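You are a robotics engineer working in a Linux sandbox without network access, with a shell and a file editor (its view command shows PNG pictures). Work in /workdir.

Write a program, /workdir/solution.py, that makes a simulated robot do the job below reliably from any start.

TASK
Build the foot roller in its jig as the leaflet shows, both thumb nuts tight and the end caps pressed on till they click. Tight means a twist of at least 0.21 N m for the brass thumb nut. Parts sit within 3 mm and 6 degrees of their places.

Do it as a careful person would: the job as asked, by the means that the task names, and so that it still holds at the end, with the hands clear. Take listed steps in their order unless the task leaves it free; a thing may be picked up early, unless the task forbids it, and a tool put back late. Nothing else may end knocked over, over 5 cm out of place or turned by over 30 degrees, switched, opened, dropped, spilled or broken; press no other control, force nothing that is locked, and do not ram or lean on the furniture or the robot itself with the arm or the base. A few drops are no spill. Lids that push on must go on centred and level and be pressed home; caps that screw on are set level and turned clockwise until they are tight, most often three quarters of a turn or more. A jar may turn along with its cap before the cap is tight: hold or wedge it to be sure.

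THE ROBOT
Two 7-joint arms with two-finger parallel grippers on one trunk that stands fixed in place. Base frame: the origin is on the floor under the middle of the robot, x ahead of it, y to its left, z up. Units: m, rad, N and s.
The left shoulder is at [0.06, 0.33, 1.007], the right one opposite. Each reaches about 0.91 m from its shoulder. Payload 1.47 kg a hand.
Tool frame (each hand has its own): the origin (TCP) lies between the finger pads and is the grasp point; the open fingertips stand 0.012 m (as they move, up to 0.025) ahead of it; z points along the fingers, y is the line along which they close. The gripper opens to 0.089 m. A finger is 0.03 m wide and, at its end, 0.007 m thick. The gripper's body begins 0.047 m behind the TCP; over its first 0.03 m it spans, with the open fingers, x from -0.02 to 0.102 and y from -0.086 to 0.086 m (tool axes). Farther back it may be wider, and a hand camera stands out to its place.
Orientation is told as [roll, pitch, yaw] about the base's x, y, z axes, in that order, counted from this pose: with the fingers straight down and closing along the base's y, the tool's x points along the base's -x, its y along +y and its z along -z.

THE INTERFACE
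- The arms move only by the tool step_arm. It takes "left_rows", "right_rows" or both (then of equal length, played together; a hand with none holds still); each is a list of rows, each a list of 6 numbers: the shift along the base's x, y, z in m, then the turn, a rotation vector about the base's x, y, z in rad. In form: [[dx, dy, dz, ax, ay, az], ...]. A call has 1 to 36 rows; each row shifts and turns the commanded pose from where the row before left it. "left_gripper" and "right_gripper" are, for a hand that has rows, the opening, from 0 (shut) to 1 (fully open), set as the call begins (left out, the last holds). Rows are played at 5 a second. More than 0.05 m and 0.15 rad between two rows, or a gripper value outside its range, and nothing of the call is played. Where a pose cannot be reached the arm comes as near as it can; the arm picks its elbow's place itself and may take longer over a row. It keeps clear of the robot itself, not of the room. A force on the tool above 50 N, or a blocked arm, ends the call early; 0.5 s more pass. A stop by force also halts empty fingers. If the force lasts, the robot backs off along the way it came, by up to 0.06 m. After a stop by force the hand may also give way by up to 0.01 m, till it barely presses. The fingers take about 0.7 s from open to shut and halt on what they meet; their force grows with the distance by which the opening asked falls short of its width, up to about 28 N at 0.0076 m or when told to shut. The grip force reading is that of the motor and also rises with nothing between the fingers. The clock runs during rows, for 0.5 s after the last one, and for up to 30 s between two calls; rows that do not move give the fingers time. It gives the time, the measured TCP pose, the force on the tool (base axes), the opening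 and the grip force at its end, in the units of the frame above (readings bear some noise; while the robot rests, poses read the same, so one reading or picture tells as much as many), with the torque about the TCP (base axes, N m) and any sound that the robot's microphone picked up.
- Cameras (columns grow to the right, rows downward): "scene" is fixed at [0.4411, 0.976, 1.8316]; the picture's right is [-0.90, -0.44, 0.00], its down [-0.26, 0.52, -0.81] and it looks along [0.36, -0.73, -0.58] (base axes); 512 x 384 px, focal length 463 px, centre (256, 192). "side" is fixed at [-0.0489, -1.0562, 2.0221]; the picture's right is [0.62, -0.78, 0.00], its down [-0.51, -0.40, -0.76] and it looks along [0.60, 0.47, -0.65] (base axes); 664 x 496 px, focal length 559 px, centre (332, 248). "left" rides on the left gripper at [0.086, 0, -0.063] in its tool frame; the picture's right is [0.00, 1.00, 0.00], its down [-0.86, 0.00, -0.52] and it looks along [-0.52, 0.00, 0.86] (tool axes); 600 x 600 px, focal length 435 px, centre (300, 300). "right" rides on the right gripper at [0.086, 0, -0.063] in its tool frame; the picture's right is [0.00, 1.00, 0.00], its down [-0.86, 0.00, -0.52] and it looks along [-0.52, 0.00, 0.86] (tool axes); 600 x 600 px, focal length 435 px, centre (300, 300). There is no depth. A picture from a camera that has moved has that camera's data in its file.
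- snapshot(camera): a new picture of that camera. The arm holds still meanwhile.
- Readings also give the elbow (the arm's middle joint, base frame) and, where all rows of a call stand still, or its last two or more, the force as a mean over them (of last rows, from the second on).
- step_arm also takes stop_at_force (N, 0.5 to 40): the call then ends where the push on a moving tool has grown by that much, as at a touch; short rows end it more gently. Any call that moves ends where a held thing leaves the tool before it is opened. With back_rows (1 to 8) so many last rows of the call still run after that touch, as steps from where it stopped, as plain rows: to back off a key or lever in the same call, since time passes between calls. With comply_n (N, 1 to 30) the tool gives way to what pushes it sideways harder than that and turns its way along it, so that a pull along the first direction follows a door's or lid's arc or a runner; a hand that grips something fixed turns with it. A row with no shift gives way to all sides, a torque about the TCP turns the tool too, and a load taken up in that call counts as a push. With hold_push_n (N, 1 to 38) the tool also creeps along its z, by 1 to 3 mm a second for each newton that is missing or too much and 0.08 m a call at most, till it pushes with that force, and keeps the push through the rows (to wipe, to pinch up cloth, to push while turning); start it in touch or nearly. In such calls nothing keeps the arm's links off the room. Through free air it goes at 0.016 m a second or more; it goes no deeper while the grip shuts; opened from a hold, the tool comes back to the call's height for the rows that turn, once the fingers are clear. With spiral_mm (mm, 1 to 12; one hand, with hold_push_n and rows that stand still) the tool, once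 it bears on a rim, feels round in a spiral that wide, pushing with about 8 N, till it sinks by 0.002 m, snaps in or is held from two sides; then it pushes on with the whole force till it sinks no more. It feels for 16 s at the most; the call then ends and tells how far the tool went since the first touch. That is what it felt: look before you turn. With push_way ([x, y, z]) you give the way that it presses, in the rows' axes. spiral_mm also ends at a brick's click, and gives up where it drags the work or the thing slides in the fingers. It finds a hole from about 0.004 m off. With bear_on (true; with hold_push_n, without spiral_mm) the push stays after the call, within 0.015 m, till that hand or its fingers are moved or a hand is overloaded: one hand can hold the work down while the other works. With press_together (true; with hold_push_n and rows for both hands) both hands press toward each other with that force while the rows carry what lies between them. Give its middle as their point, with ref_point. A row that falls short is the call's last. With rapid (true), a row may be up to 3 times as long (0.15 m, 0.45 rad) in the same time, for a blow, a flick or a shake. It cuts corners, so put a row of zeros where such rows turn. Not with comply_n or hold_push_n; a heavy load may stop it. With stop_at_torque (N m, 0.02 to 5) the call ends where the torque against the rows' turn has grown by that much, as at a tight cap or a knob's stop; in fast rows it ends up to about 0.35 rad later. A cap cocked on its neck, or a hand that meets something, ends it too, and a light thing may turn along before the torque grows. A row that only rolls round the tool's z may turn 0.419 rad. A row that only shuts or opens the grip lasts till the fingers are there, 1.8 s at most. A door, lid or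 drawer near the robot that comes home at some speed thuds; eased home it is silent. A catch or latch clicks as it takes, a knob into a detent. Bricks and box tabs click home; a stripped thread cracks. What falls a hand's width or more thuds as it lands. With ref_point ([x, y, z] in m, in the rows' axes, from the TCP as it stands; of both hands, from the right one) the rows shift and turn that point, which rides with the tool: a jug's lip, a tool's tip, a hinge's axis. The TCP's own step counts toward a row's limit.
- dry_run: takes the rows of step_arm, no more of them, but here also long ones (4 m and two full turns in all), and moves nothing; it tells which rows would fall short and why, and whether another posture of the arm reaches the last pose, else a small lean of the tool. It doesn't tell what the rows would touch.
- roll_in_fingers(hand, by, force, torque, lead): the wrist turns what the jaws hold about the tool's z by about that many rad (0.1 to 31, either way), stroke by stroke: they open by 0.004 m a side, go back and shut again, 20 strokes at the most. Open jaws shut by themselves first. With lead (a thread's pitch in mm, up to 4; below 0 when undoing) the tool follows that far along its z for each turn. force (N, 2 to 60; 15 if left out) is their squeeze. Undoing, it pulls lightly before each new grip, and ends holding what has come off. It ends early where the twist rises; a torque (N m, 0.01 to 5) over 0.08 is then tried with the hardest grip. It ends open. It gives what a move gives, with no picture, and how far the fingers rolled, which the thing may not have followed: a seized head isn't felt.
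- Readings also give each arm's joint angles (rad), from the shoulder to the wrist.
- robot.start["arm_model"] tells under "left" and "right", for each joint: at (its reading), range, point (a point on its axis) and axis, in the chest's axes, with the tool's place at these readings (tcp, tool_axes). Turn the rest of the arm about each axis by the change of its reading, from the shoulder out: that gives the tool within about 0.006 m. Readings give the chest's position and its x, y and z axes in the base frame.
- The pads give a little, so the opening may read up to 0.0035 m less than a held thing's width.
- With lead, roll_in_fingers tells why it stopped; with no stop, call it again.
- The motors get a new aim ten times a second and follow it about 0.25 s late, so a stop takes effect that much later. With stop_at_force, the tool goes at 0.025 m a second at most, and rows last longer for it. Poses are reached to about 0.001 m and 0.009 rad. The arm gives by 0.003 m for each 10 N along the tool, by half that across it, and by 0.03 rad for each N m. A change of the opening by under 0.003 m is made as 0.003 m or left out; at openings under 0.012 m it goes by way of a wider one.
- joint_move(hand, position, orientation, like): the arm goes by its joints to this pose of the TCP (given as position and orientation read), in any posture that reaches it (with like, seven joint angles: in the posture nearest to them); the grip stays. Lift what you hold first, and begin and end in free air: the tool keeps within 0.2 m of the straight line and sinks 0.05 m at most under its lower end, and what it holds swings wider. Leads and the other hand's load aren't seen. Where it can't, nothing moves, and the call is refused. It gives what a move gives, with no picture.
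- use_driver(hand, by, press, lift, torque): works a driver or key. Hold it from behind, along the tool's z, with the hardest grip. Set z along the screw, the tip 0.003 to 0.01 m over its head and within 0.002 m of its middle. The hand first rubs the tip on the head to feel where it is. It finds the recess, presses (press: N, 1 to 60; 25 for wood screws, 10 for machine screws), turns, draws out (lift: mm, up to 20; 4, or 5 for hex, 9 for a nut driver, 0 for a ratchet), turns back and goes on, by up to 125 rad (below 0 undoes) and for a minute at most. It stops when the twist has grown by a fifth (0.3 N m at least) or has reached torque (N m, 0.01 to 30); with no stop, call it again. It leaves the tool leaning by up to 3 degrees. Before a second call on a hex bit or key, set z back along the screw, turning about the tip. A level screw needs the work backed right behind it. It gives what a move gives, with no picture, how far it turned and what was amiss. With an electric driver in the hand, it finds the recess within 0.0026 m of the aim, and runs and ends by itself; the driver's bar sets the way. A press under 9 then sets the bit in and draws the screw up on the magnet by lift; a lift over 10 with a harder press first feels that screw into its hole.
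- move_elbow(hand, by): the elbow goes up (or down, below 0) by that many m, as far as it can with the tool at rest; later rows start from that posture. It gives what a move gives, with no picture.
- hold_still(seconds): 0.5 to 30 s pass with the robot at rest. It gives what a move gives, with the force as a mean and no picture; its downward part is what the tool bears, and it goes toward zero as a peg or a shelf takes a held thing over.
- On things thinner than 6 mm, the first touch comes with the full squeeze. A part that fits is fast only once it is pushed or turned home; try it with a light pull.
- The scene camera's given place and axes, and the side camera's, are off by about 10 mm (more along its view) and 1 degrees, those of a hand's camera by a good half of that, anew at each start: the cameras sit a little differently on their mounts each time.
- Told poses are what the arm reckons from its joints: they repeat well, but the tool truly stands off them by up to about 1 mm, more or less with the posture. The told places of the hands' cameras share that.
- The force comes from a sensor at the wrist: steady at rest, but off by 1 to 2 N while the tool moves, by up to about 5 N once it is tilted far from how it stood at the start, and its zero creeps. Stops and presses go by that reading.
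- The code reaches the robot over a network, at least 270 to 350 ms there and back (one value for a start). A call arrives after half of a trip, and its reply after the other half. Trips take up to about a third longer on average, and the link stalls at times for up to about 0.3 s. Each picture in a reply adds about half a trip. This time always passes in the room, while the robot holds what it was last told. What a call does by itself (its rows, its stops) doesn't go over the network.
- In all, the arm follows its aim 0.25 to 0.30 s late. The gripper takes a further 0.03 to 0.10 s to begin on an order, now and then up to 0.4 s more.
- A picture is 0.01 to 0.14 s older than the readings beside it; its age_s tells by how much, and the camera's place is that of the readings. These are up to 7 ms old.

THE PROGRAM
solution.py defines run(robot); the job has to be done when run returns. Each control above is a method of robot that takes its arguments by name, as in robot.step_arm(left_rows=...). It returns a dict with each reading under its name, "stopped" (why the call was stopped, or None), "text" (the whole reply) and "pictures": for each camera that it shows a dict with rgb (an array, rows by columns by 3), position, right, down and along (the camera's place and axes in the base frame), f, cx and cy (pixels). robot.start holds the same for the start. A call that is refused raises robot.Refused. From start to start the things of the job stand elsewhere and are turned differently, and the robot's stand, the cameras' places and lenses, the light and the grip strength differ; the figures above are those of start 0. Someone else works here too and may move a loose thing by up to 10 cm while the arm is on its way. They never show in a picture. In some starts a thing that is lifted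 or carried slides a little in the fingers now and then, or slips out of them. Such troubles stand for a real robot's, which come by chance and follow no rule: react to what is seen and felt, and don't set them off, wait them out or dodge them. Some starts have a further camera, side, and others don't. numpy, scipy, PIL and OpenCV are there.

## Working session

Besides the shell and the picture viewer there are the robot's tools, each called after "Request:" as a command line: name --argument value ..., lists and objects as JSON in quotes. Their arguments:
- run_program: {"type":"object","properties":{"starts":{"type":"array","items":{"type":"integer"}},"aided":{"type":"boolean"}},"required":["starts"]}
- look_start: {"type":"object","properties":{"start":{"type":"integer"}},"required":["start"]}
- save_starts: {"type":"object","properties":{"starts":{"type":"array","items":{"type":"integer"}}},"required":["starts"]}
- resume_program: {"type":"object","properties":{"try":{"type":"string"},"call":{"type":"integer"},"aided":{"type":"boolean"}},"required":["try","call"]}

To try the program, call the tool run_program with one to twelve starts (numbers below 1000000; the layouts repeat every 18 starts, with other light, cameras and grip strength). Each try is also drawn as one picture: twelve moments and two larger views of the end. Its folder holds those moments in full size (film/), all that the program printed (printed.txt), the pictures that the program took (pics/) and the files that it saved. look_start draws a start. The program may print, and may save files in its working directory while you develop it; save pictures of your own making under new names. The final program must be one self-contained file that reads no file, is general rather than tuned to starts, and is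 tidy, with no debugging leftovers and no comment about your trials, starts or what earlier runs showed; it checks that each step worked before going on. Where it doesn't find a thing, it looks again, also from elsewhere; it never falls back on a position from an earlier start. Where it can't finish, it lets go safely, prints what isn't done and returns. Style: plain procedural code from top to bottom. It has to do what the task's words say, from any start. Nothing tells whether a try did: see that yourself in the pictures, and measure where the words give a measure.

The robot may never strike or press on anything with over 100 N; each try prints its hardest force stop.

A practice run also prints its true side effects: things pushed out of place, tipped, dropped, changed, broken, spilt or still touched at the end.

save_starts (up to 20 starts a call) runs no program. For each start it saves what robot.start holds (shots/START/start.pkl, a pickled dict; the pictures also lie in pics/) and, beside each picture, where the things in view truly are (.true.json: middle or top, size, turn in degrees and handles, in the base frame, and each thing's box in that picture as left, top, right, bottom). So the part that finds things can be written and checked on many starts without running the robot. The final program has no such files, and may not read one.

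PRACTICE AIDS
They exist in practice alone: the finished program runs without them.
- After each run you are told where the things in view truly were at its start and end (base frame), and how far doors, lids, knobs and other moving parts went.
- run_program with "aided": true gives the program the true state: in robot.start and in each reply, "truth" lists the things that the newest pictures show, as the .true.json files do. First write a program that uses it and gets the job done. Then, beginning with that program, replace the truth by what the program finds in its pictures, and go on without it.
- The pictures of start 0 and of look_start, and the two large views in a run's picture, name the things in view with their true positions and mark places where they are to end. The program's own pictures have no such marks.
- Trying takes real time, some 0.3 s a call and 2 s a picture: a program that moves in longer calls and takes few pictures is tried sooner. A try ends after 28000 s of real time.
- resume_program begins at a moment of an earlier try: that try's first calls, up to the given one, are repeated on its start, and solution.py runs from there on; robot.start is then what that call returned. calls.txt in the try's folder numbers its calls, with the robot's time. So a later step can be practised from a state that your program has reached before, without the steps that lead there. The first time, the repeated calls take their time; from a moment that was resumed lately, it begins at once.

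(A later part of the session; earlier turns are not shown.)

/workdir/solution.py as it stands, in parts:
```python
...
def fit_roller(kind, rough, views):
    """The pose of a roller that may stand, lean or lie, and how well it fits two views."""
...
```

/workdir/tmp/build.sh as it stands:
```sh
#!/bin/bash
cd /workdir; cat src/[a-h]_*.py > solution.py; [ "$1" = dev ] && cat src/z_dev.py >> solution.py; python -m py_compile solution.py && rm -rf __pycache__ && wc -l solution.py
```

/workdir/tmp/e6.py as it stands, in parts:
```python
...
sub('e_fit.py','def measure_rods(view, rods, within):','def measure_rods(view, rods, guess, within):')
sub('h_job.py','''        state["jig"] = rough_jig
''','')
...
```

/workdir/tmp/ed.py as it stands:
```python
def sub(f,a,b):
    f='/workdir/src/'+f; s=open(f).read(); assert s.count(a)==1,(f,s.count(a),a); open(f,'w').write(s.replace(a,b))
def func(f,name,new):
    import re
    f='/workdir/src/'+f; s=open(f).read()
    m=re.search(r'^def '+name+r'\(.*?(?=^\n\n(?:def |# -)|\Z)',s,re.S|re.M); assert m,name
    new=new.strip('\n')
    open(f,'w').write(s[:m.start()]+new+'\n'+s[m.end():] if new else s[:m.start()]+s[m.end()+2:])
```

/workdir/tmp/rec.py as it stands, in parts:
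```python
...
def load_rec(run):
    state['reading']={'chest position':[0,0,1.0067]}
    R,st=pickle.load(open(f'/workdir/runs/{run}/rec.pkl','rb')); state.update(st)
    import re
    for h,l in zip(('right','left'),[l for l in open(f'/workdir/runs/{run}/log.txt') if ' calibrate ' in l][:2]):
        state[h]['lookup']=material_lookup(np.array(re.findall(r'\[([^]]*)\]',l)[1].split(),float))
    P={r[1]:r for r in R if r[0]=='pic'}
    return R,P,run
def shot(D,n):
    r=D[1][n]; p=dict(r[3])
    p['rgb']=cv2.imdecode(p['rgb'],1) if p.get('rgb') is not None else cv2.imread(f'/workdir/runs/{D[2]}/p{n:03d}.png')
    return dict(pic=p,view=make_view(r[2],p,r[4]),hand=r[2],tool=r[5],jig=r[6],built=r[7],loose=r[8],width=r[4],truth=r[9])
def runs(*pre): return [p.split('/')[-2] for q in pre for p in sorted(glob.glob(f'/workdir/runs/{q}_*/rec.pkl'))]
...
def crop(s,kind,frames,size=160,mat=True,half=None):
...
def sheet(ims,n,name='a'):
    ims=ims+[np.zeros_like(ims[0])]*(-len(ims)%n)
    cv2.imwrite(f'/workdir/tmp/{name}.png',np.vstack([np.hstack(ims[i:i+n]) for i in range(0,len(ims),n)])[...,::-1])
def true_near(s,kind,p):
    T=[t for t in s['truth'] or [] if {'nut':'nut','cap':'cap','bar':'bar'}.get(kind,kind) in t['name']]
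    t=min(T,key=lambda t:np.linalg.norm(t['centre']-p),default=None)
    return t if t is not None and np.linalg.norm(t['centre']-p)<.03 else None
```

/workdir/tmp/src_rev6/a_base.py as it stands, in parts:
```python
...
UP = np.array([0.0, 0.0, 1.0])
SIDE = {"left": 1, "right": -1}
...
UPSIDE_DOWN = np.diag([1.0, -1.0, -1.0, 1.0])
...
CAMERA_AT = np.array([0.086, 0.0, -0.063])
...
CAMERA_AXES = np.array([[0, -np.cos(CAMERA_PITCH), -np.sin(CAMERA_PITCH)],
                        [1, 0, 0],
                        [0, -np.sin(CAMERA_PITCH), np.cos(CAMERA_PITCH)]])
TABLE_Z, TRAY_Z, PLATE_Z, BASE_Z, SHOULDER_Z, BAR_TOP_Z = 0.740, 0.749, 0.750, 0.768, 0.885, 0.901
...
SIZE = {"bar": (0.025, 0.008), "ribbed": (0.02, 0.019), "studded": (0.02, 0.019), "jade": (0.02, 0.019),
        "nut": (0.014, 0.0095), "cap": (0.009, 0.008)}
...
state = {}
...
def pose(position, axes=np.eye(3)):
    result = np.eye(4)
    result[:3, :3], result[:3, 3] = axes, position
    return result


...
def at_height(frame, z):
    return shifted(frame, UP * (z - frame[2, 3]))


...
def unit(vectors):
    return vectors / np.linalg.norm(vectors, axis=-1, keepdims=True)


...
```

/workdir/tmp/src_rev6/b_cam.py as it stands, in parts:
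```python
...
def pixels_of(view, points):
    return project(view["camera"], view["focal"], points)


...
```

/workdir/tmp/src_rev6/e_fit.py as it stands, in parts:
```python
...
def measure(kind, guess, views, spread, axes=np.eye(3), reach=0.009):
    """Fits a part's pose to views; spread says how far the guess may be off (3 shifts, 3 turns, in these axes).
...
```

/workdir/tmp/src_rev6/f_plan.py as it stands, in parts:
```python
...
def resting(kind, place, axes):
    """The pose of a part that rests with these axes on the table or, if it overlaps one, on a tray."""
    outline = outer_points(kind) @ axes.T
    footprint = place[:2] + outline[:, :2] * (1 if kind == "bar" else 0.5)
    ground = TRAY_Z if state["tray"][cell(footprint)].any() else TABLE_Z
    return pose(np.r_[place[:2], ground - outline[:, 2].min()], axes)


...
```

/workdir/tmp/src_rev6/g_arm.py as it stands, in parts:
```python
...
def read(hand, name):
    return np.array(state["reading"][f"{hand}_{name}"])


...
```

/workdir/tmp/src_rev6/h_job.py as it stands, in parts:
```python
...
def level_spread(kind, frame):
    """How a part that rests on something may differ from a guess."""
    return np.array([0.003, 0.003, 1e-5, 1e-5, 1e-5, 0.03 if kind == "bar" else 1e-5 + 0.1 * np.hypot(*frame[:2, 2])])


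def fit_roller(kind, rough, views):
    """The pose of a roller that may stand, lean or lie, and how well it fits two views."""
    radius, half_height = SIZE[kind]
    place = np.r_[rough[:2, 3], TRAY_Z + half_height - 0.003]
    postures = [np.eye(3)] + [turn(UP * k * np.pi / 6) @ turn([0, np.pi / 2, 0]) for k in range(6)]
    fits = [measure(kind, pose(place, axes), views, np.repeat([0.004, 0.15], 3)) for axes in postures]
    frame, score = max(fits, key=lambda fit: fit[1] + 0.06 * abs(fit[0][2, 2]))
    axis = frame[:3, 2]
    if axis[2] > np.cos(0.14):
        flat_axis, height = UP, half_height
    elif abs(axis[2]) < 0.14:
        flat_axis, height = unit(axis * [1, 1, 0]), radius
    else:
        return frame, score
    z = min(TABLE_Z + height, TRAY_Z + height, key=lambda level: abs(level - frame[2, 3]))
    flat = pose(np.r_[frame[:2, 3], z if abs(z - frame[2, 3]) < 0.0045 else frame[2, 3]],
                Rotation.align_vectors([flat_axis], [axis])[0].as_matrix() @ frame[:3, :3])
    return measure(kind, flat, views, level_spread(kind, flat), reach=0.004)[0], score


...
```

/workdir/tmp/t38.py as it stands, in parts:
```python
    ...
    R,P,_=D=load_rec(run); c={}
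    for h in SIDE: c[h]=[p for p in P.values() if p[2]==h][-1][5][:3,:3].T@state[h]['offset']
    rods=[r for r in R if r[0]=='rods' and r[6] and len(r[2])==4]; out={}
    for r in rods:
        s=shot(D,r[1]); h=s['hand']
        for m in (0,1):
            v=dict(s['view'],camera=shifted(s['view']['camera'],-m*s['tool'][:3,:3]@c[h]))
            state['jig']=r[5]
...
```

```bash
cd /workdir && awk '$1>164 && $1<220' runs/022_start7/log.txt | grep -v " \. #" | cut -c1-230 | head -24; echo; awk '$1>575 && $1<615' runs/022_start117/log.txt | grep -E "measure|TRUE|inspect|lay" | cut -c1-230; echo;  awk '$1>610 && $1<650' runs/022_start121/log.txt | grep -E "measure|TRUE|inspect|lay" | cut -c1-230
```

```text
 165.8     < fly right P(0.4594 -0.1225 0.9950|z 0.72 0.00 -0.70|x 0.70 -0.00 0.72) = True cpu 0.0
 165.8   < is_in_place = True
 165.8 < build_in = None
 165.8 > build_in ribbed 3 0.787
 165.8   > bring ribbed 3 0.787 0
 165.8     > examine ribbed P(0.5450 0.0925 0.7680|z 0.00 0.00 1.00|x -0.71 0.71 0.00) P(0.6292 -0.1685 0.8958|z 0.00 0.00 1.00|x 0.00 1.00 0.00) 0.09 0
 165.8       < plan_move ribbed P(0.5450 0.0925 0.7680|z 0.00 0.00 1.00|x -0.71 0.71 0.00) = (left,P(-0.0083 0.0000 0.0175|z 0.52 -0.00 -0.85|x 0.85 -0.00 0.52),None) cpu 0.3
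 170.6       < fly right P(0.4200 -0.5600 1.1000|z 0.52 0.00 -0.86|x 0.86 -0.00 0.52) = True cpu 0.0
 173.0       < fly left P(0.5081 0.2219 0.9950|z 0.46 -0.23 -0.86|x 0.77 -0.38 0.52) = True cpu 0.0
 177.4       < fly left P(0.4202 0.0422 0.9950|z 0.46 -0.23 -0.86|x 0.77 -0.38 0.52) = True cpu 0.0
 177.4       < fit_loose_part ribbed P(0.5467 0.0883 0.7680|z 0.00 0.00 1.00|x 0.71 0.71 0.00) = (P(0.5477 0.0896 0.7590|z 0.00 -0.00 1.00|x 0.99 -0.12 -0.00),0.7769) cpu 0.2
 177.4     < examine = P(0.5477 0.0896 0.7590|z 0.00 -0.00 1.00|x 0.99 -0.12 -0.00)
 177.4     < plan_move ribbed P(0.5477 0.0896 0.7590|z 0.00 -0.00 1.00|x 0.99 -0.12 -0.00) = None cpu 0.3
 177.4   < bring = None
 177.4   > bring ribbed 3 0.787 1
 177.4     > examine ribbed P(0.5477 0.0896 0.7590|z 0.00 -0.00 1.00|x 0.99 -0.12 -0.00) P(0.6292 -0.1685 0.8958|z 0.00 0.00 1.00|x 0.00 1.00 0.00) 0.12 0.3
 177.4       < plan_move ribbed P(0.5477 0.0896 0.7590|z 0.00 -0.00 1.00|x 0.99 -0.12 -0.00) = None cpu 0.3
 180.7       < fly left P(0.4449 0.2072 0.9950|z 0.51 -0.08 -0.86|x 0.85 -0.13 0.52) = True cpu 0.0
 183.2       < fly left P(0.4135 0.0097 0.9950|z 0.51 -0.08 -0.86|x 0.85 -0.13 0.52) = True cpu 0.0
 183.2       < fit_loose_part ribbed P(0.5457 0.0892 0.7680|z 0.00 0.00 1.00|x 0.83 0.55 0.00) = (P(0.5457 0.0880 0.7680|z 0.00 0.00 1.00|x 1.00 0.08 -0.00),0.9342) cpu 0.2
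 183.2     < examine = P(0.5457 0.0880 0.7680|z 0.00 0.00 1.00|x 1.00 0.08 -0.00)
 183.2     < plan_move ribbed P(0.5457 0.0880 0.7680|z 0.00 0.00 1.00|x 1.00 0.08 -0.00) = (left,P(-0.0083 0.0000 0.0175|z 0.52 -0.00 -0.85|x 0.85 -0.00 0.52),None) cpu 0.3
 183.2     > pick_up left ribbed P(0.5457 0.0880 0.7680|z 0.00 0.00 1.00|x 1.00 0.08 -0.00) P(-0.0083 0.0000 0.0175|z 0.52 -0.00 -0.85|x 0.85 -0.00 0.52)
 191.4       < fly left P(0.5438 0.0890 0.8373|z 0.46 -0.26 -0.85|x 0.74 -0.42 0.52) = True cpu 0.0

 582.5         TRUE ribbed roller [0.623, -0.208, 0.934] tilt 13 in tool [-0.0194 -0.002   0.0322]
 582.5         < measure_rods {v77} (0,1,2,3) = True P(0.6801 -0.1993 0.0003|z 0.00 0.00 1.00|x 0.00 1.00 0.00) 1.5676 cpu 0.0
 582.5         measure ribbed v77 d [ 0. -0.  0.] rot [-0. -0. -0.] score 0.29 P(0.6226 -0.2114 0.9518|z -0.00 0.00 1.00|x 0.71 -0.70 0.01)
 582.5         measure ribbed v77 d [-14.93   0.01  14.91] rot [0.    0.025 0.   ] score 0.59 P(0.6192 -0.2081 0.9313|z -0.02 0.02 1.00|x 0.71 -0.70 0.03)
 582.5       < inspect = False
 582.5     > lay_down right ribbed P(0.5741 0.2033 0.7680|z 0.00 -0.00 1.00|x 1.00 0.03 -0.00)
 593.0     < lay_down = None
 609.9       measure ribbed v80 d [ 0.15 -0.64  0.01] rot [ 0. -0.  0.] score 0.98 P(0.5677 0.2033 0.7680|z 0.00 -0.00 1.00|x 1.00 0.00 -0.00)

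 612.0       measure studded v79 d [ 0.67 -0.1  -0.  ] rot [-0.  0. -0.] score 0.75 P(0.6274 -0.4607 0.7680|z -0.00 -0.00 1.00|x 0.97 0.24 0.00)
 619.0       TRUE studded roller [0.628, -0.462, 0.768] tilt 0 in tool [-0.0072  0.0009  0.0179]
 619.0       measure studded v80 d [ 0.79 -0.61 -0.01] rot [-0.  0.  0.] score 0.71 P(0.6280 -0.4614 0.7680|z 0.00 -0.00 1.00|x 0.94 -0.34 -0.00)
 619.0       > inspect right studded P(0.6776 -0.0751 0.9141|z 0.26 0.45 -0.85|x 0.43 0.74 0.52)
 625.9         TRUE studded roller [0.641, -0.141, 0.932] tilt 1 in tool [-0.0173  0.0009  0.036 ]
 625.9         < measure_rods {v81} (0,1,2,3) = True P(0.6786 -0.0497 -0.0000|z 0.00 0.00 1.00|x -0.01 1.00 0.00) 1.5769 cpu 0.0
 625.9         measure studded v81 d [ 0. -0.  0.] rot [-0.  0. -0.] score 0.21 P(0.6400 -0.1416 0.9527|z 0.00 0.00 1.00|x 0.50 0.87 -0.00)
 625.9         measure studded v81 d [ 14.93   0.   -15.78] rot [ 0.    -0.252  0.   ] score 0.41 P(0.6422 -0.1377 0.9740|z 0.12 0.22 0.97|x 0.48 0.84 -0.25)
 625.9       < inspect = False
 625.9     > lay_down right studded P(0.6267 -0.4606 0.7680|z -0.00 -0.00 1.00|x 0.97 0.24 0.00)
 635.5     < lay_down = None
```

```bash
cd /workdir/tmp && python - <<'E'
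s=open('rec.py').read()
s=s.replace("    return R,P,run\n","""    for h in SIDE:
        if 'offset' in state[h] and 'tool from camera' not in st[h]:
            c=[p for p in P.values() if p[2]==h][-1][5][:3,:3].T@state[h]['offset']
            state[h]['tool from camera']=np.linalg.inv(pose(CAMERA_AT+c,CAMERA_AXES))
    return R,P,run
""")
open('rec.py','w').write(s)
E
cat > t40.py <<'E'
# free two-view roller fits against the truth
from rec import *
for run in runs(*sys.argv[1:]):
    R,P,_=D=load_rec(run); M=[r for r in R if r[0]=='measure' and len(r[3])==2 and r[4][2]>.001]; out={h:[] for h in SIDE}
    for i in range(0,len(M),7):
        r=max(M[i:i+7],key=lambda r:r[7][1]+.06*abs(r[7][0][2,2])); F,sc=r[7]
        t=true_near(dict(truth=P[r[3][1]][9]),r[1],F[:3,3])
        if t is None: continue
        ax=F[:3,2]; fa=UP if ax[2]>np.cos(.14) else unit(ax*[1,1,0]) if abs(ax[2])<.14 else None
        tag=''
        if fa is None: tag='(tilt %d/%d)'%(np.degrees(np.arccos(abs(ax[2]))),t['tilt'])
        else:
            z=resting(r[1],F[:3,3],Rotation.align_vectors([fa],[ax])[0].as_matrix()@F[:3,:3])[2,3]
            if abs(z-t['centre'][2])>.002: tag='(REST %.3f/%.3f)'%(z,t['centre'][2])
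        out[P[r[3][0]][2]].append('%.0f%s'%((F[2,3]-t['centre'][2])*1000,tag))
    print(run,'| L',*out['left'],'| R',*out['right'])
E
timeout 500 python t40.py 022 020 019; grep calibrate ../runs/022_start7/log.txt
```

```text
022_start117 | L 1 -0 | R 1 -0 -1 0 -0 1 1 -0 -1 -0 0
022_start118 | L 0 -1 1 -0 0 1 1 -0 -1 0 | R -1 -1 -1 -1
022_start120 | L -0 -0 -0 -0 0 -1 -1 | R 0 1 -1 -0 -1
022_start121 | L 0 -0 -0 0 0 -0 -0 -0 | R 0 0 0 -1 1 -0 -1
022_start122 | L 0 0 1 0 -0 0 | R 0 -1 -0 -0 -0(tilt 20/20) -1
022_start123 | L -0 -1 -0 0 1 0 -1 -0 | R -1 -1 -1 -0 -0 -1
022_start124 | L -1 0 -1 -1 -1 -0 -2 -0 | R 0 0 -0 -1
022_start125 | L 0 -0 -1 -0 -1 -1 | R 0 -1 -0 0 -1 -1
022_start129 | L 1 -0 0 -0 | R -0 -0 0 -0 -2 -1 -1 -0
022_start131 | L -1 -3 -1 -1 -2 -2(tilt 17/18) -1 | R -1 -1 -0 1 -1 -1
022_start134 | L 1 1 1 0 2 0 | R 0 0 1 1 0 0 0
022_start7 | L -6 2 1 -7 1 -5 3 -5 3 -8 1 | R 1 -2 -2 -1 -2 0
020_start100 | L -0 -1 -0 -0 -1 1 -0 0 -1 -0 | R 2 1 3 2
020_start101 | L | R 1 1 1 1 1 1 1 1 0 1 1 0 1(tilt 17/17)
020_start106 | L -0 1 -0 1 1 1 -0 0 | R 1 1 1 0
020_start107 | L -0 0 0 -0 -1 -1 | R 1 -0 -0 0 0 0
020_start80 | L 0 -0 0 0 | R 3 2 1 3 1 2 3 2 0 1
020_start82 | L 1 -1 1 1 0 -1 -0 0 | R 1 5 3 1 5 4
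020_start86 | L 1 -1 0 0 -1 -0 | R 2 3 1 1 0 2(tilt 20/20) 1
020_start87 | L 2 -1 1 1 2 1 -1 | R 2 1 2 1 1
020_start91 | L 0(tilt 30/152) 0 -0(tilt 22/22) | R 2 -0 0 1 1 1 1 0 0 -0 0 1 1
020_start93 | L 0 0 0 1 | R 0 1 1 1 1 0 1 1
020_start95 | L 0 1 -0 1 -0 -1(tilt 16/18) 0 | R 2 2 2 2 2 1
020_start96 | L 1 -0 0 1 1 1 -1 -0 | R 1 1 1 2
019_start72 | L 0 | R 2 1 1 1 2 1 3 3 2 1 1 2
019_start73 | L 0 | R 2 1 1 1 2 1 1 3 2 1 1 2
019_start74 | L -1 1 0 -1 -0 -0 -0 | R 2 1 1 1 -0
019_start75 | L -1 -3 -1 | R 1 0 1 1 0 -0 1 0 1 0 1
019_start76 | L 1 1 -1 -0 0 -1 1 | R 1 1 0 2 -0
019_start77 | L 1 -0 0 0 1 -0(tilt 16/18) 0 | R -1 -1 -1 -1 -1
019_start80 | L -0 0 -0 1 | R 2 2 1 3 2 4 2 0 1 2 1 2 1 1 0 1
019_start82 | L 1 -0 -1 0 0 -2 -0 -1 -0 | R 5 3 1 0(tilt 76/83) 4 4
019_start83 | L | R 1 1 0 1 1 1 1 1 1 1 1 1(tilt 17/17)
019_start86 | L 1 -0 0 0 -0 0 | R 2 1 1 1 2(tilt 20/20) 0 1 1
019_start87 | L 2 -1 2 0 2 1 -1 | R 1 1 2 2 1
019_start88 | L -1 1 1 -0 1 0 -2 2 | R 1 0 -0 1 1
  12.7   calibrate [  9.9356  -1.0542 -10.3958] [174. 199. 169.] 0.9888888888888889
  25.4   calibrate [ 4.5393 -3.5062 -4.1254] [164. 189. 165.] 0.8589365881032548
```

```bash
cd /workdir/tmp && cat > t41.py <<'E'
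from rec import *
R,P,_=D=load_rec('022_start7'); M=[r for r in R if r[0]=='measure' and len(r[3])==2 and r[4][2]>.001]; ims=[]
for i in range(0,len(M),7):
    r=max(M[i:i+7],key=lambda r:r[7][1]+.06*abs(r[7][0][2,2])); F,sc=r[7]
    if P[r[3][0]][2]!='left': continue
    t=true_near(dict(truth=P[r[3][1]][9]),r[1],F[:3,3]); T=pose(t['centre']); o=[]
    for n in r[3]:
        s=shot(D,n); G,sc1=measure(r[1],T,[s['view']],level_spread(r[1],T)); o+=[n,s['tool'][:2,3],((G-T)[:2,3]*1000).round(1),round(sc1,2),s['pic']['age_s']]
        ims.append(crop(s,r[1],[T,F],150))
    print(r[1],((F-T)[:3,3]*1000).round(1),*o)
sheet(ims[:16],8)
E
timeout 500 python t41.py; awk '$1>170 && $1<184' ../runs/022_start7/log.txt | grep " \. #" | cut -c1-200
```

```text
ribbed [ 1.3 -0.1 -6.5] 25 [0.508 0.222] [1.2 2.3] 0.93 0.032 26 [0.42  0.043] [-0.3 -1.7] 0.93 0.031
ribbed [-0.8 -2.   2.2] 27 [0.445 0.208] [-0.3 -2.9] 0.92 0.024 28 [0.413 0.01 ] [-0.3 -1.4] 0.94 0.038
jade [ 0.3 -0.7  0.7] 39 [0.66  0.284] [ 0.4 -0.8] 0.88 0.047 40 [0.612 0.091] [ 0.6 -0.6] 0.86 0.037
jade [ 0.6 -0.4 -7.2] 45 [0.48  0.349] [-0.3  2.7] 0.81 0.034 46 [0.442 0.153] [-0.9 -2.3] 0.91 0.04
jade [-0.7 -2.   1. ] 47 [0.422 0.319] [ 0.2 -2.8] 0.85 0.033 48 [0.443 0.119] [-0.9 -2. ] 0.9 0.046
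ribbed [ 0.3  0.8 -5.1] 59 [0.543 0.404] [-0.8  2.4] 0.93 0.052 60 [0.533 0.204] [ 0.1 -1. ] 0.88 0.052
ribbed [-0.7 -2.3  3.4] 61 [0.489 0.369] [ 0.3 -3.2] 0.93 0.032 62 [0.538 0.175] [-0.1 -1. ] 0.91 0.041
studded [ 0.7  0.3 -5.2] 67 [0.556 0.344] [-0.1  1.6] 0.7 0.038 68 [0.521 0.147] [-0.4 -1.4] 0.82 0.048
studded [-0.8 -2.2  3.1] 69 [0.496 0.314] [-0.8 -3.2] 0.66 0.041 70 [0.521 0.116] [-0.3 -1.2] 0.84 0.041
ribbed [ 0.4 -0.1 -7.6] 81 [0.469 0.407] [-0.5  2.4] 0.94 0.027 82 [0.458 0.208] [-0.8 -2.5] 0.9 0.05
ribbed [-0.7 -2.4  1.4] 83 [0.413 0.371] [ 0.2 -2.8] 0.94 0.047 84 [0.462 0.178] [-0.9 -2.2] 0.93 0.046
 170.6         . #86 r joint 0  0.4198 -0.5598 1.0998 e(-0.2 0.2 -0.2) F [-0.1, 0.5, 0.8] Tz -0.04 w 0.0484 0.0 [-1.4 -0.6  0.5  2.3  0.7  1.1 -1.1] 
 173.0         . #87 l joint 0  0.5082 0.2221 0.9954 e(0.1 0.2 0.4) F [0.1, 0.4, -0.1] Tz -0.02 w 0.0888 0.1 [-0.9 -0.7  1.   2.4  1.1  0.8 -1. ] 
 177.4         . #89 l joint 0  0.4203 0.0429 0.9954 e(0.1 0.7 0.4) F [0.6, 0.2, 0.0] Tz -0.03 w 0.0888 0.1 [ 1.3 -0.4 -0.6  2.5 -0.7  0.6  0.8] 
 180.7         . #91 l joint 0  0.4447 0.2081 0.9947 e(-0.2 0.9 -0.3) F [0.2, 0.3, 0.2] Tz -0.01 w 0.0888 0.1 [ 1.3 -0.9 -0.8  2.6 -1.1  0.9  0.9] 
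 183.2         . #93 l joint 0  0.4131 0.0096 0.9949 e(-0.4 -0.1 -0.1) F [0.0, 0.6, 0.0] Tz -0.03 w 0.0888 0.1 [ 1.5 -0.3 -0.6  2.4 -0.8  0.8  1.2] 
```

View /workdir/tmp/a.png

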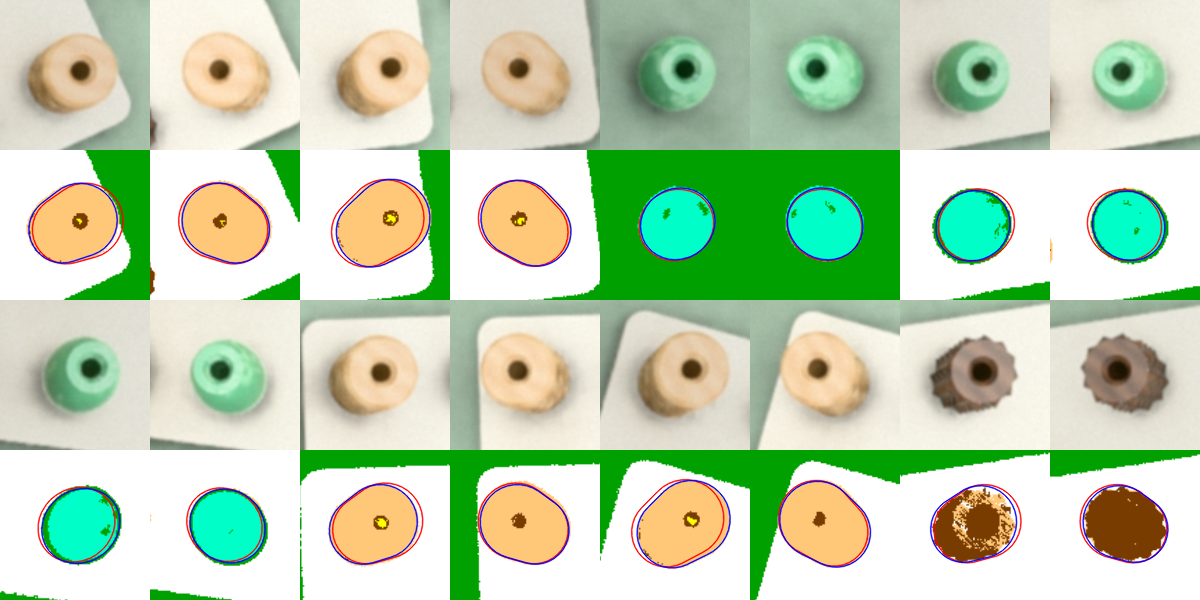

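```bash
cd /workdir/tmp && cat > e7.py <<'E'
from ed import *
sub('h_job.py','''    if axis[2] > np.cos(0.14):
        flat_axis, height = UP, half_height
    elif abs(axis[2]) < 0.14:
        flat_axis, height = unit(axis * [1, 1, 0]), radius
    else:
        return frame, score
    z = min(TABLE_Z + height, TRAY_Z + height, key=lambda level: abs(level - frame[2, 3]))
    flat = pose(np.r_[frame[:2, 3], z if abs(z - frame[2, 3]) < 0.0045 else frame[2, 3]],
                Rotation.align_vectors([flat_axis], [axis])[0].as_matrix() @ frame[:3, :3])
''','''    if 0.14 < abs(axis[2]) < np.cos(0.14):
        return frame, score
    flat_axis = unit(axis * (UP if abs(axis[2]) > 0.5 else 1 - UP))
    flat = resting(kind, frame[:3, 3], Rotation.align_vectors([flat_axis], [axis])[0].as_matrix() @ frame[:3, :3])
    if frame[2, 3] > flat[2, 3] + 0.0065:  # It rests on something else.
        flat = at_height(flat, frame[2, 3])
''')
sub('h_job.py','''    radius, half_height = SIZE[kind]
    place = np.r_[rough[:2, 3], TRAY_Z + half_height - 0.003]
''','''    place = np.r_[rough[:2, 3], TRAY_Z + SIZE[kind][1] - 0.003]
''')
E
python e7.py; grep -n -E "SLIP|leaves|left the|search|build_in cap|TRUE black" ../runs/019_start83/log.txt | cut -c1-260 | tail -20; ls ../runs/019_start83 | tail -5
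```

```text
1102:1232.2 > build_in cap 1 0.91
1179:1261.7       TRUE black end cap [0.558, -0.541, 0.757] tilt 0 in tool [-0.0099 -0.0002  0.0213]
1186:1269.1         TRUE black end cap [0.602, -0.198, 0.948] tilt 0 in tool [-0.0103 -0.0002  0.0212]
1192:1271.2         . #636 r step_ 6  0.6678 -0.1814 0.9713 e(-9.3 -2.9 16.8) F [-0.2, -0.7, -1.4] Tz 0.04 w 0.0 22.1 STOP in row 4 (right hand): the held thing left the tool || heard: thud
1262:1365.7   < search cap 2 = False ['P(0.5583 -0.6122 0.757'] TRUE [('blac', [0.646, -0.218, 0.76], 180)]
p116.png
p117.png
printed.txt
rec.pkl
solution.py
```

```bash
cd /workdir; grep -h -o "STOP .*" runs/0[12][0269]_*/log.txt | sed 's/in row [0-9]* ([a-z]* hand)//' | cut -c1-80 | sort | uniq -c | sort -rn | head; for f in runs/019_*/log.txt runs/020_*/log.txt runs/022_*/log.txt; do awk -v f=$f '/> build_in/{k=$4} /> inspect/{t=$1; tg=$6" "$7} /STOP/ && !/: force/ {print substr(f,6,12),k,"dt",$1-t,"goal",tg,"at",$7,$8,$9,$5,$6}' $f; done | head -50
```

```text
   1404 STOP : force
    111 STOP : the torque grew by the amount asked
     17 STOP : the held thing left the tool
      4 STOP : the held thing left the tool || heard: thud
019_start72/ nut dt 37.5 goal P(0.7269 -0.1303 at 0.7304 -0.1308 0.9326 step_ 11
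019_start72/ nut dt 113.3 goal P(0.7269 -0.1303 at 0.7295 -0.1303 0.9323 step_ 11
019_start72/ nut dt 188.5 goal P(0.7269 -0.1303 at 0.7296 -0.1301 0.9324 step_ 11
019_start72/ nut dt 263.5 goal P(0.7269 -0.1303 at 0.7295 -0.1303 0.9326 step_ 11
019_start72/ nut dt 338.6 goal P(0.7269 -0.1303 at 0.7297 -0.1304 0.9321 step_ 11
019_start72/ nut dt 413.6 goal P(0.7269 -0.1303 at 0.7296 -0.1301 0.9321 step_ 11
019_start72/ nut dt 488.8 goal P(0.7269 -0.1303 at 0.7293 -0.1301 0.9321 step_ 11
019_start72/ nut dt 563.8 goal P(0.7269 -0.1303 at 0.7300 -0.1304 0.9323 step_ 11
019_start72/ nut dt 639.5 goal P(0.7269 -0.1303 at 0.7296 -0.1304 0.9322 step_ 11
019_start72/ nut dt 714.7 goal P(0.7269 -0.1303 at 0.7298 -0.1304 0.9319 step_ 11
019_start72/ nut dt 789.8 goal P(0.7269 -0.1303 at 0.7300 -0.1301 0.9325 step_ 11
019_start72/ nut dt 865.1 goal P(0.7269 -0.1303 at 0.7294 -0.1298 0.9324 step_ 11
019_start72/ nut dt 940.3 goal P(0.7269 -0.1303 at 0.7296 -0.1299 0.9322 step_ 11
019_start72/ nut dt 1015.5 goal P(0.7269 -0.1303 at 0.7296 -0.1298 0.9326 step_ 11
019_start72/ nut dt 1090.6 goal P(0.7269 -0.1303 at 0.7295 -0.1300 0.9321 step_ 11
019_start72/ nut dt 30.4 goal P(0.7268 -0.2686 at 0.7289 -0.2683 0.9329 step_ 11
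019_start72/ nut dt 105.4 goal P(0.7268 -0.2686 at 0.7282 -0.2676 0.9323 step_ 11
019_start72/ nut dt 180.9 goal P(0.7268 -0.2686 at 0.7285 -0.2680 0.9329 step_ 11
019_start72/ nut dt 256.2 goal P(0.7268 -0.2686 at 0.7283 -0.2680 0.9322 step_ 11
019_start72/ nut dt 331.5 goal P(0.7268 -0.2686 at 0.7282 -0.2677 0.9325 step_ 11
019_start72/ nut dt 406.7 goal P(0.7268 -0.2686 at 0.7284 -0.2677 0.9328 step_ 11
019_start72/ nut dt 482.5 goal P(0.7268 -0.2686 at 0.7281 -0.2678 0.9328 step_ 11
019_start72/ nut dt 558.1 goal P(0.7268 -0.2686 at 0.7285 -0.2677 0.9325 step_ 11
019_start72/ nut dt 634.2 goal P(0.7268 -0.2686 at 0.7287 -0.2679 0.9318 step_ 11
019_start72/ nut dt 710.9 goal P(0.7268 -0.2686 at 0.7284 -0.2682 0.9327 step_ 11
019_start72/ nut dt 786.8 goal P(0.7268 -0.2686 at 0.7285 -0.2685 0.9331 step_ 11
019_start72/ nut dt 862 goal P(0.7268 -0.2686 at 0.7282 -0.2683 0.9328 step_ 11
019_start72/ nut dt 937.7 goal P(0.7268 -0.2686 at 0.7281 -0.2683 0.9329 step_ 11
019_start72/ nut dt 1012.8 goal P(0.7268 -0.2686 at 0.7286 -0.2683 0.9326 step_ 11
019_start72/ nut dt 1088 goal P(0.7268 -0.2686 at 0.7283 -0.2681 0.9326 step_ 11
019_start72/ nut dt 1162.2 goal P(0.7268 -0.2686 at 0.7296 -0.2681 0.9324 step_ 11
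019_start73/ nut dt 252.6 goal P(0.7296 -0.1311 at 0.7303 -0.1311 0.9329 step_ 11
019_start73/ nut dt 261.1 goal P(0.7286 -0.2690 at 0.7307 -0.2702 0.9337 step_ 11
019_start74/ nut dt 244.6 goal P(0.5785 -0.0294 at 0.5786 -0.0295 0.9303 step_ 11
019_start74/ nut dt 3.7 goal P(0.5761 -0.1685 at 0.4830 -0.2566 0.8156 step_ 19
019_start74/ nut dt 250.3 goal P(0.5769 -0.1664 at 0.5810 -0.1699 0.9335 step_ 11
019_start75/ nut dt 244.2 goal P(0.6781 -0.0819 at 0.6794 -0.0817 0.9322 step_ 11
019_start75/ nut dt 238.9 goal P(0.6775 -0.2196 at 0.6796 -0.2195 0.9325 step_ 11
019_start76/ nut dt 236.5 goal P(0.5782 -0.1317 at 0.5805 -0.1314 0.9322 step_ 11
019_start76/ nut dt 239 goal P(0.5784 -0.2687 at 0.5795 -0.2701 0.9324 step_ 11
019_start77/ nut dt 244.4 goal P(0.7273 0.0695 at 0.7280 0.0684 0.9312 step_ 11
019_start80/ nut dt 242.7 goal P(0.7285 -0.0340 at 0.7302 -0.0340 0.9332 step_ 11
019_start80/ nut dt 3.8 goal P(0.7283 -0.1716 at 0.6405 -0.2313 0.8215 step_ 19
019_start80/ nut dt 258.6 goal P(0.7282 -0.1716 at 0.7304 -0.1706 0.9324 step_ 11
019_start82/ nut dt 254.6 goal P(0.6778 0.0684 at 0.6798 0.0685 0.9317 step_ 11
019_start82/ nut dt 249.5 goal P(0.6787 -0.0698 at 0.6809 -0.0683 0.9320 step_ 11
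019_start83/ nut dt 239.3 goal P(0.6771 -0.1330 at 0.6794 -0.1321 0.9318 step_ 11
019_start83/ cap dt 9.5 goal P(0.6776 -0.1783 at 0.6678 -0.1814 0.9713 step_ 6
019_start88/ nut dt 251.2 goal P(0.6276 -0.0815 at 0.6284 -0.0818 0.9328 step_ 11
019_start88/ nut dt 237.6 goal P(0.6279 -0.2196 at 0.6296 -0.2196 0.9320 step_ 11
```

```bash
cd /workdir; for f in runs/016_*/log.txt runs/019_*/log.txt runs/020_*/log.txt runs/022_*/log.txt; do awk -v f=$f '/> build_in/{k=$4} /> inspect/{t=$1; tg=$6" "$7} /left the tool/ {print substr(f,6,12),k,"dt",$1-t,"goal",tg,"at",$7,$8,$9}' $f; done | head -30; cd tmp; cat > t42.py <<'E'
from rec import *
R,P,_=D=load_rec('019_start83'); T=pose([.646,-.218,.76])@UPSIDE_DOWN; ims=[]
for n in sorted(P)[-22:]:
    s=shot(D,n); c=pixels_of(s['view'],T[:3,3])
    if 30<c[0]<570 and 30<c[1]<400: ims.append(crop(s,'cap',[T],220,half=50))
sheet(ims[:5],5)
E
python t42.py
```

```text
016_start59/ nut dt 58.8 goal P(0.0124 -0.0001 at 0.6077 -0.2689 0.8022
016_start60/ studded dt 3.1 goal P(-0.0083 -0.0000 at 0.6272 -0.1614 0.8954
016_start60/ nut dt 3.5 goal P(-0.0048 0.0005 at 0.5718 -0.0577 0.7984
016_start62/ ribbed dt 3.1 goal P(-0.0099 0.0001 at 0.7403 0.0821 0.8870
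016_start68/ jade dt 3.9 goal P(-0.0084 -0.0000 at 0.5330 0.1192 0.8367
019_start74/ nut dt 3.7 goal P(0.5761 -0.1685 at 0.4830 -0.2566 0.8156
019_start80/ nut dt 3.8 goal P(0.7283 -0.1716 at 0.6405 -0.2313 0.8215
019_start83/ cap dt 9.5 goal P(0.6776 -0.1783 at 0.6678 -0.1814 0.9713
020_start106 nut dt 3 goal P(0.6280 -0.2188 at 0.5207 -0.3451 0.8236
020_start80/ nut dt 3.7 goal P(0.7277 -0.1703 at 0.6360 -0.2500 0.8351
020_start91/ ribbed dt 3.7 goal P(0.7296 -0.1317 at 0.7185 -0.0318 0.9341
020_start91/ ribbed dt 5.8 goal P(0.7281 -0.1268 at 0.6908 -0.0463 0.8933
020_start91/ nut dt 8.3 goal P(0.7278 -0.2683 at 0.6985 -0.2677 0.9709
022_start121 jade dt 3.2 goal P(0.6790 -0.0703 at 0.6189 0.1936 0.8068
022_start121 ribbed dt 4.1 goal P(0.6783 -0.1173 at 0.6163 0.1813 0.8067
022_start121 bar dt 3.9 goal P(0.6795 -0.0535 at 0.6868 -0.2981 0.9385
022_start121 bar dt 2.7 goal P(0.6792 -0.0558 at 0.6909 -0.3104 0.8725
022_start123 studded dt 3.9 goal P(0.7292 -0.0745 at 0.6855 -0.1869 0.8577
022_start123 ribbed dt 5.2 goal P(0.7262 0.0206 at 0.6679 0.1206 0.8444
022_start125 nut dt 2.6 goal P(0.6774 0.0207 at 0.5620 -0.2097 0.8213
022_start125 nut dt 5.8 goal P(0.6779 0.0206 at 0.5983 0.0300 0.8965
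```

View /workdir/tmp/a.png

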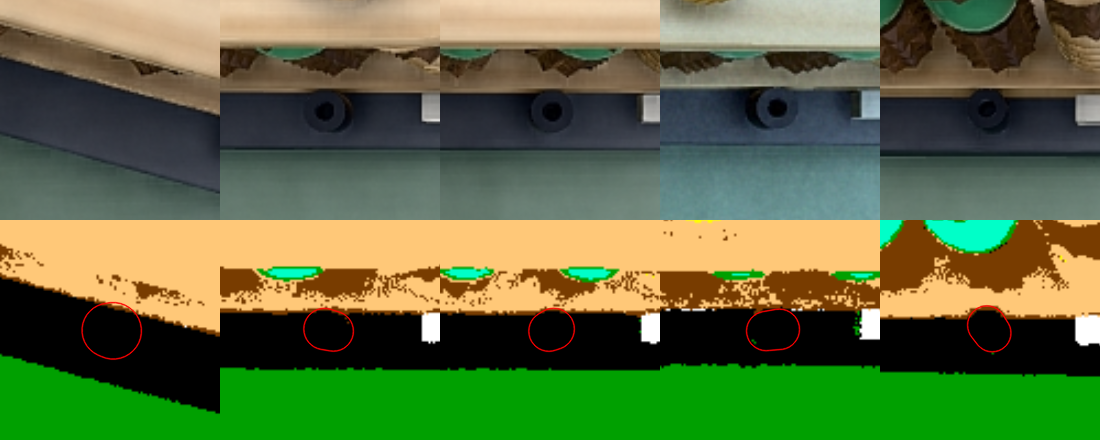

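```bash
cd /workdir/tmp && cat > t43.py <<'E'
from rec import *
E=[]
for run in ['022_start7','022_start122','022_start131','022_start129','022_start124','020_start91','020_start82','019_start82']:
    R,P,_=D=load_rec(run); M=[r for r in R if r[0]=='measure' and len(r[3])==2 and r[4][2]>.001]
    for r in M[::7]:
        S=[shot(D,n) for n in r[3]]; F,sc=fit_roller(r[1],r[2],[s['view'] for s in S]); t=true_near(S[1],r[1],F[:3,3])
        if t is None: continue
        e=(F[:3,3]-t['centre'])*1000; E.append(e); tl=np.degrees(np.arccos(min(1,abs(F[2,2]))))
        if abs(e).max()>2.5 or abs(tl-min(t['tilt'],180-t['tilt']))>5: print(run,r[1],e.round(1),round(tl),t['tilt'],round(sc,2))
print(len(E),np.mean(E,0),np.std(E,0))
E
timeout 550 python t43.py; cd ..; tmp/build.sh; awk 'length>120' solution.py; python -m pyflakes solution.py 2>&1 | head -3; cp solution.py tmp/sol_rev7_clean.py; cp -r src tmp/src_rev7
```

```text
022_start129 jade [ 1.6 -0.3  0.3] 90 83 0.89
020_start82 jade [-0.5 -0.4  0.4] 90 97 0.92
020_start82 jade [-1.   0.8  0.3] 90 97 0.89
019_start82 jade [-0.8 -0.5  0.4] 90 97 0.92
019_start82 jade [-1.2  0.8  0.4] 90 97 0.9
019_start82 jade [ 1.4 -1.1 -0.5] 76 83 0.94
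111 [-0.179  0.021 -0.006] [0.635 0.969 0.233]
1352 solution.py
python3.13: No module named pyflakes
```

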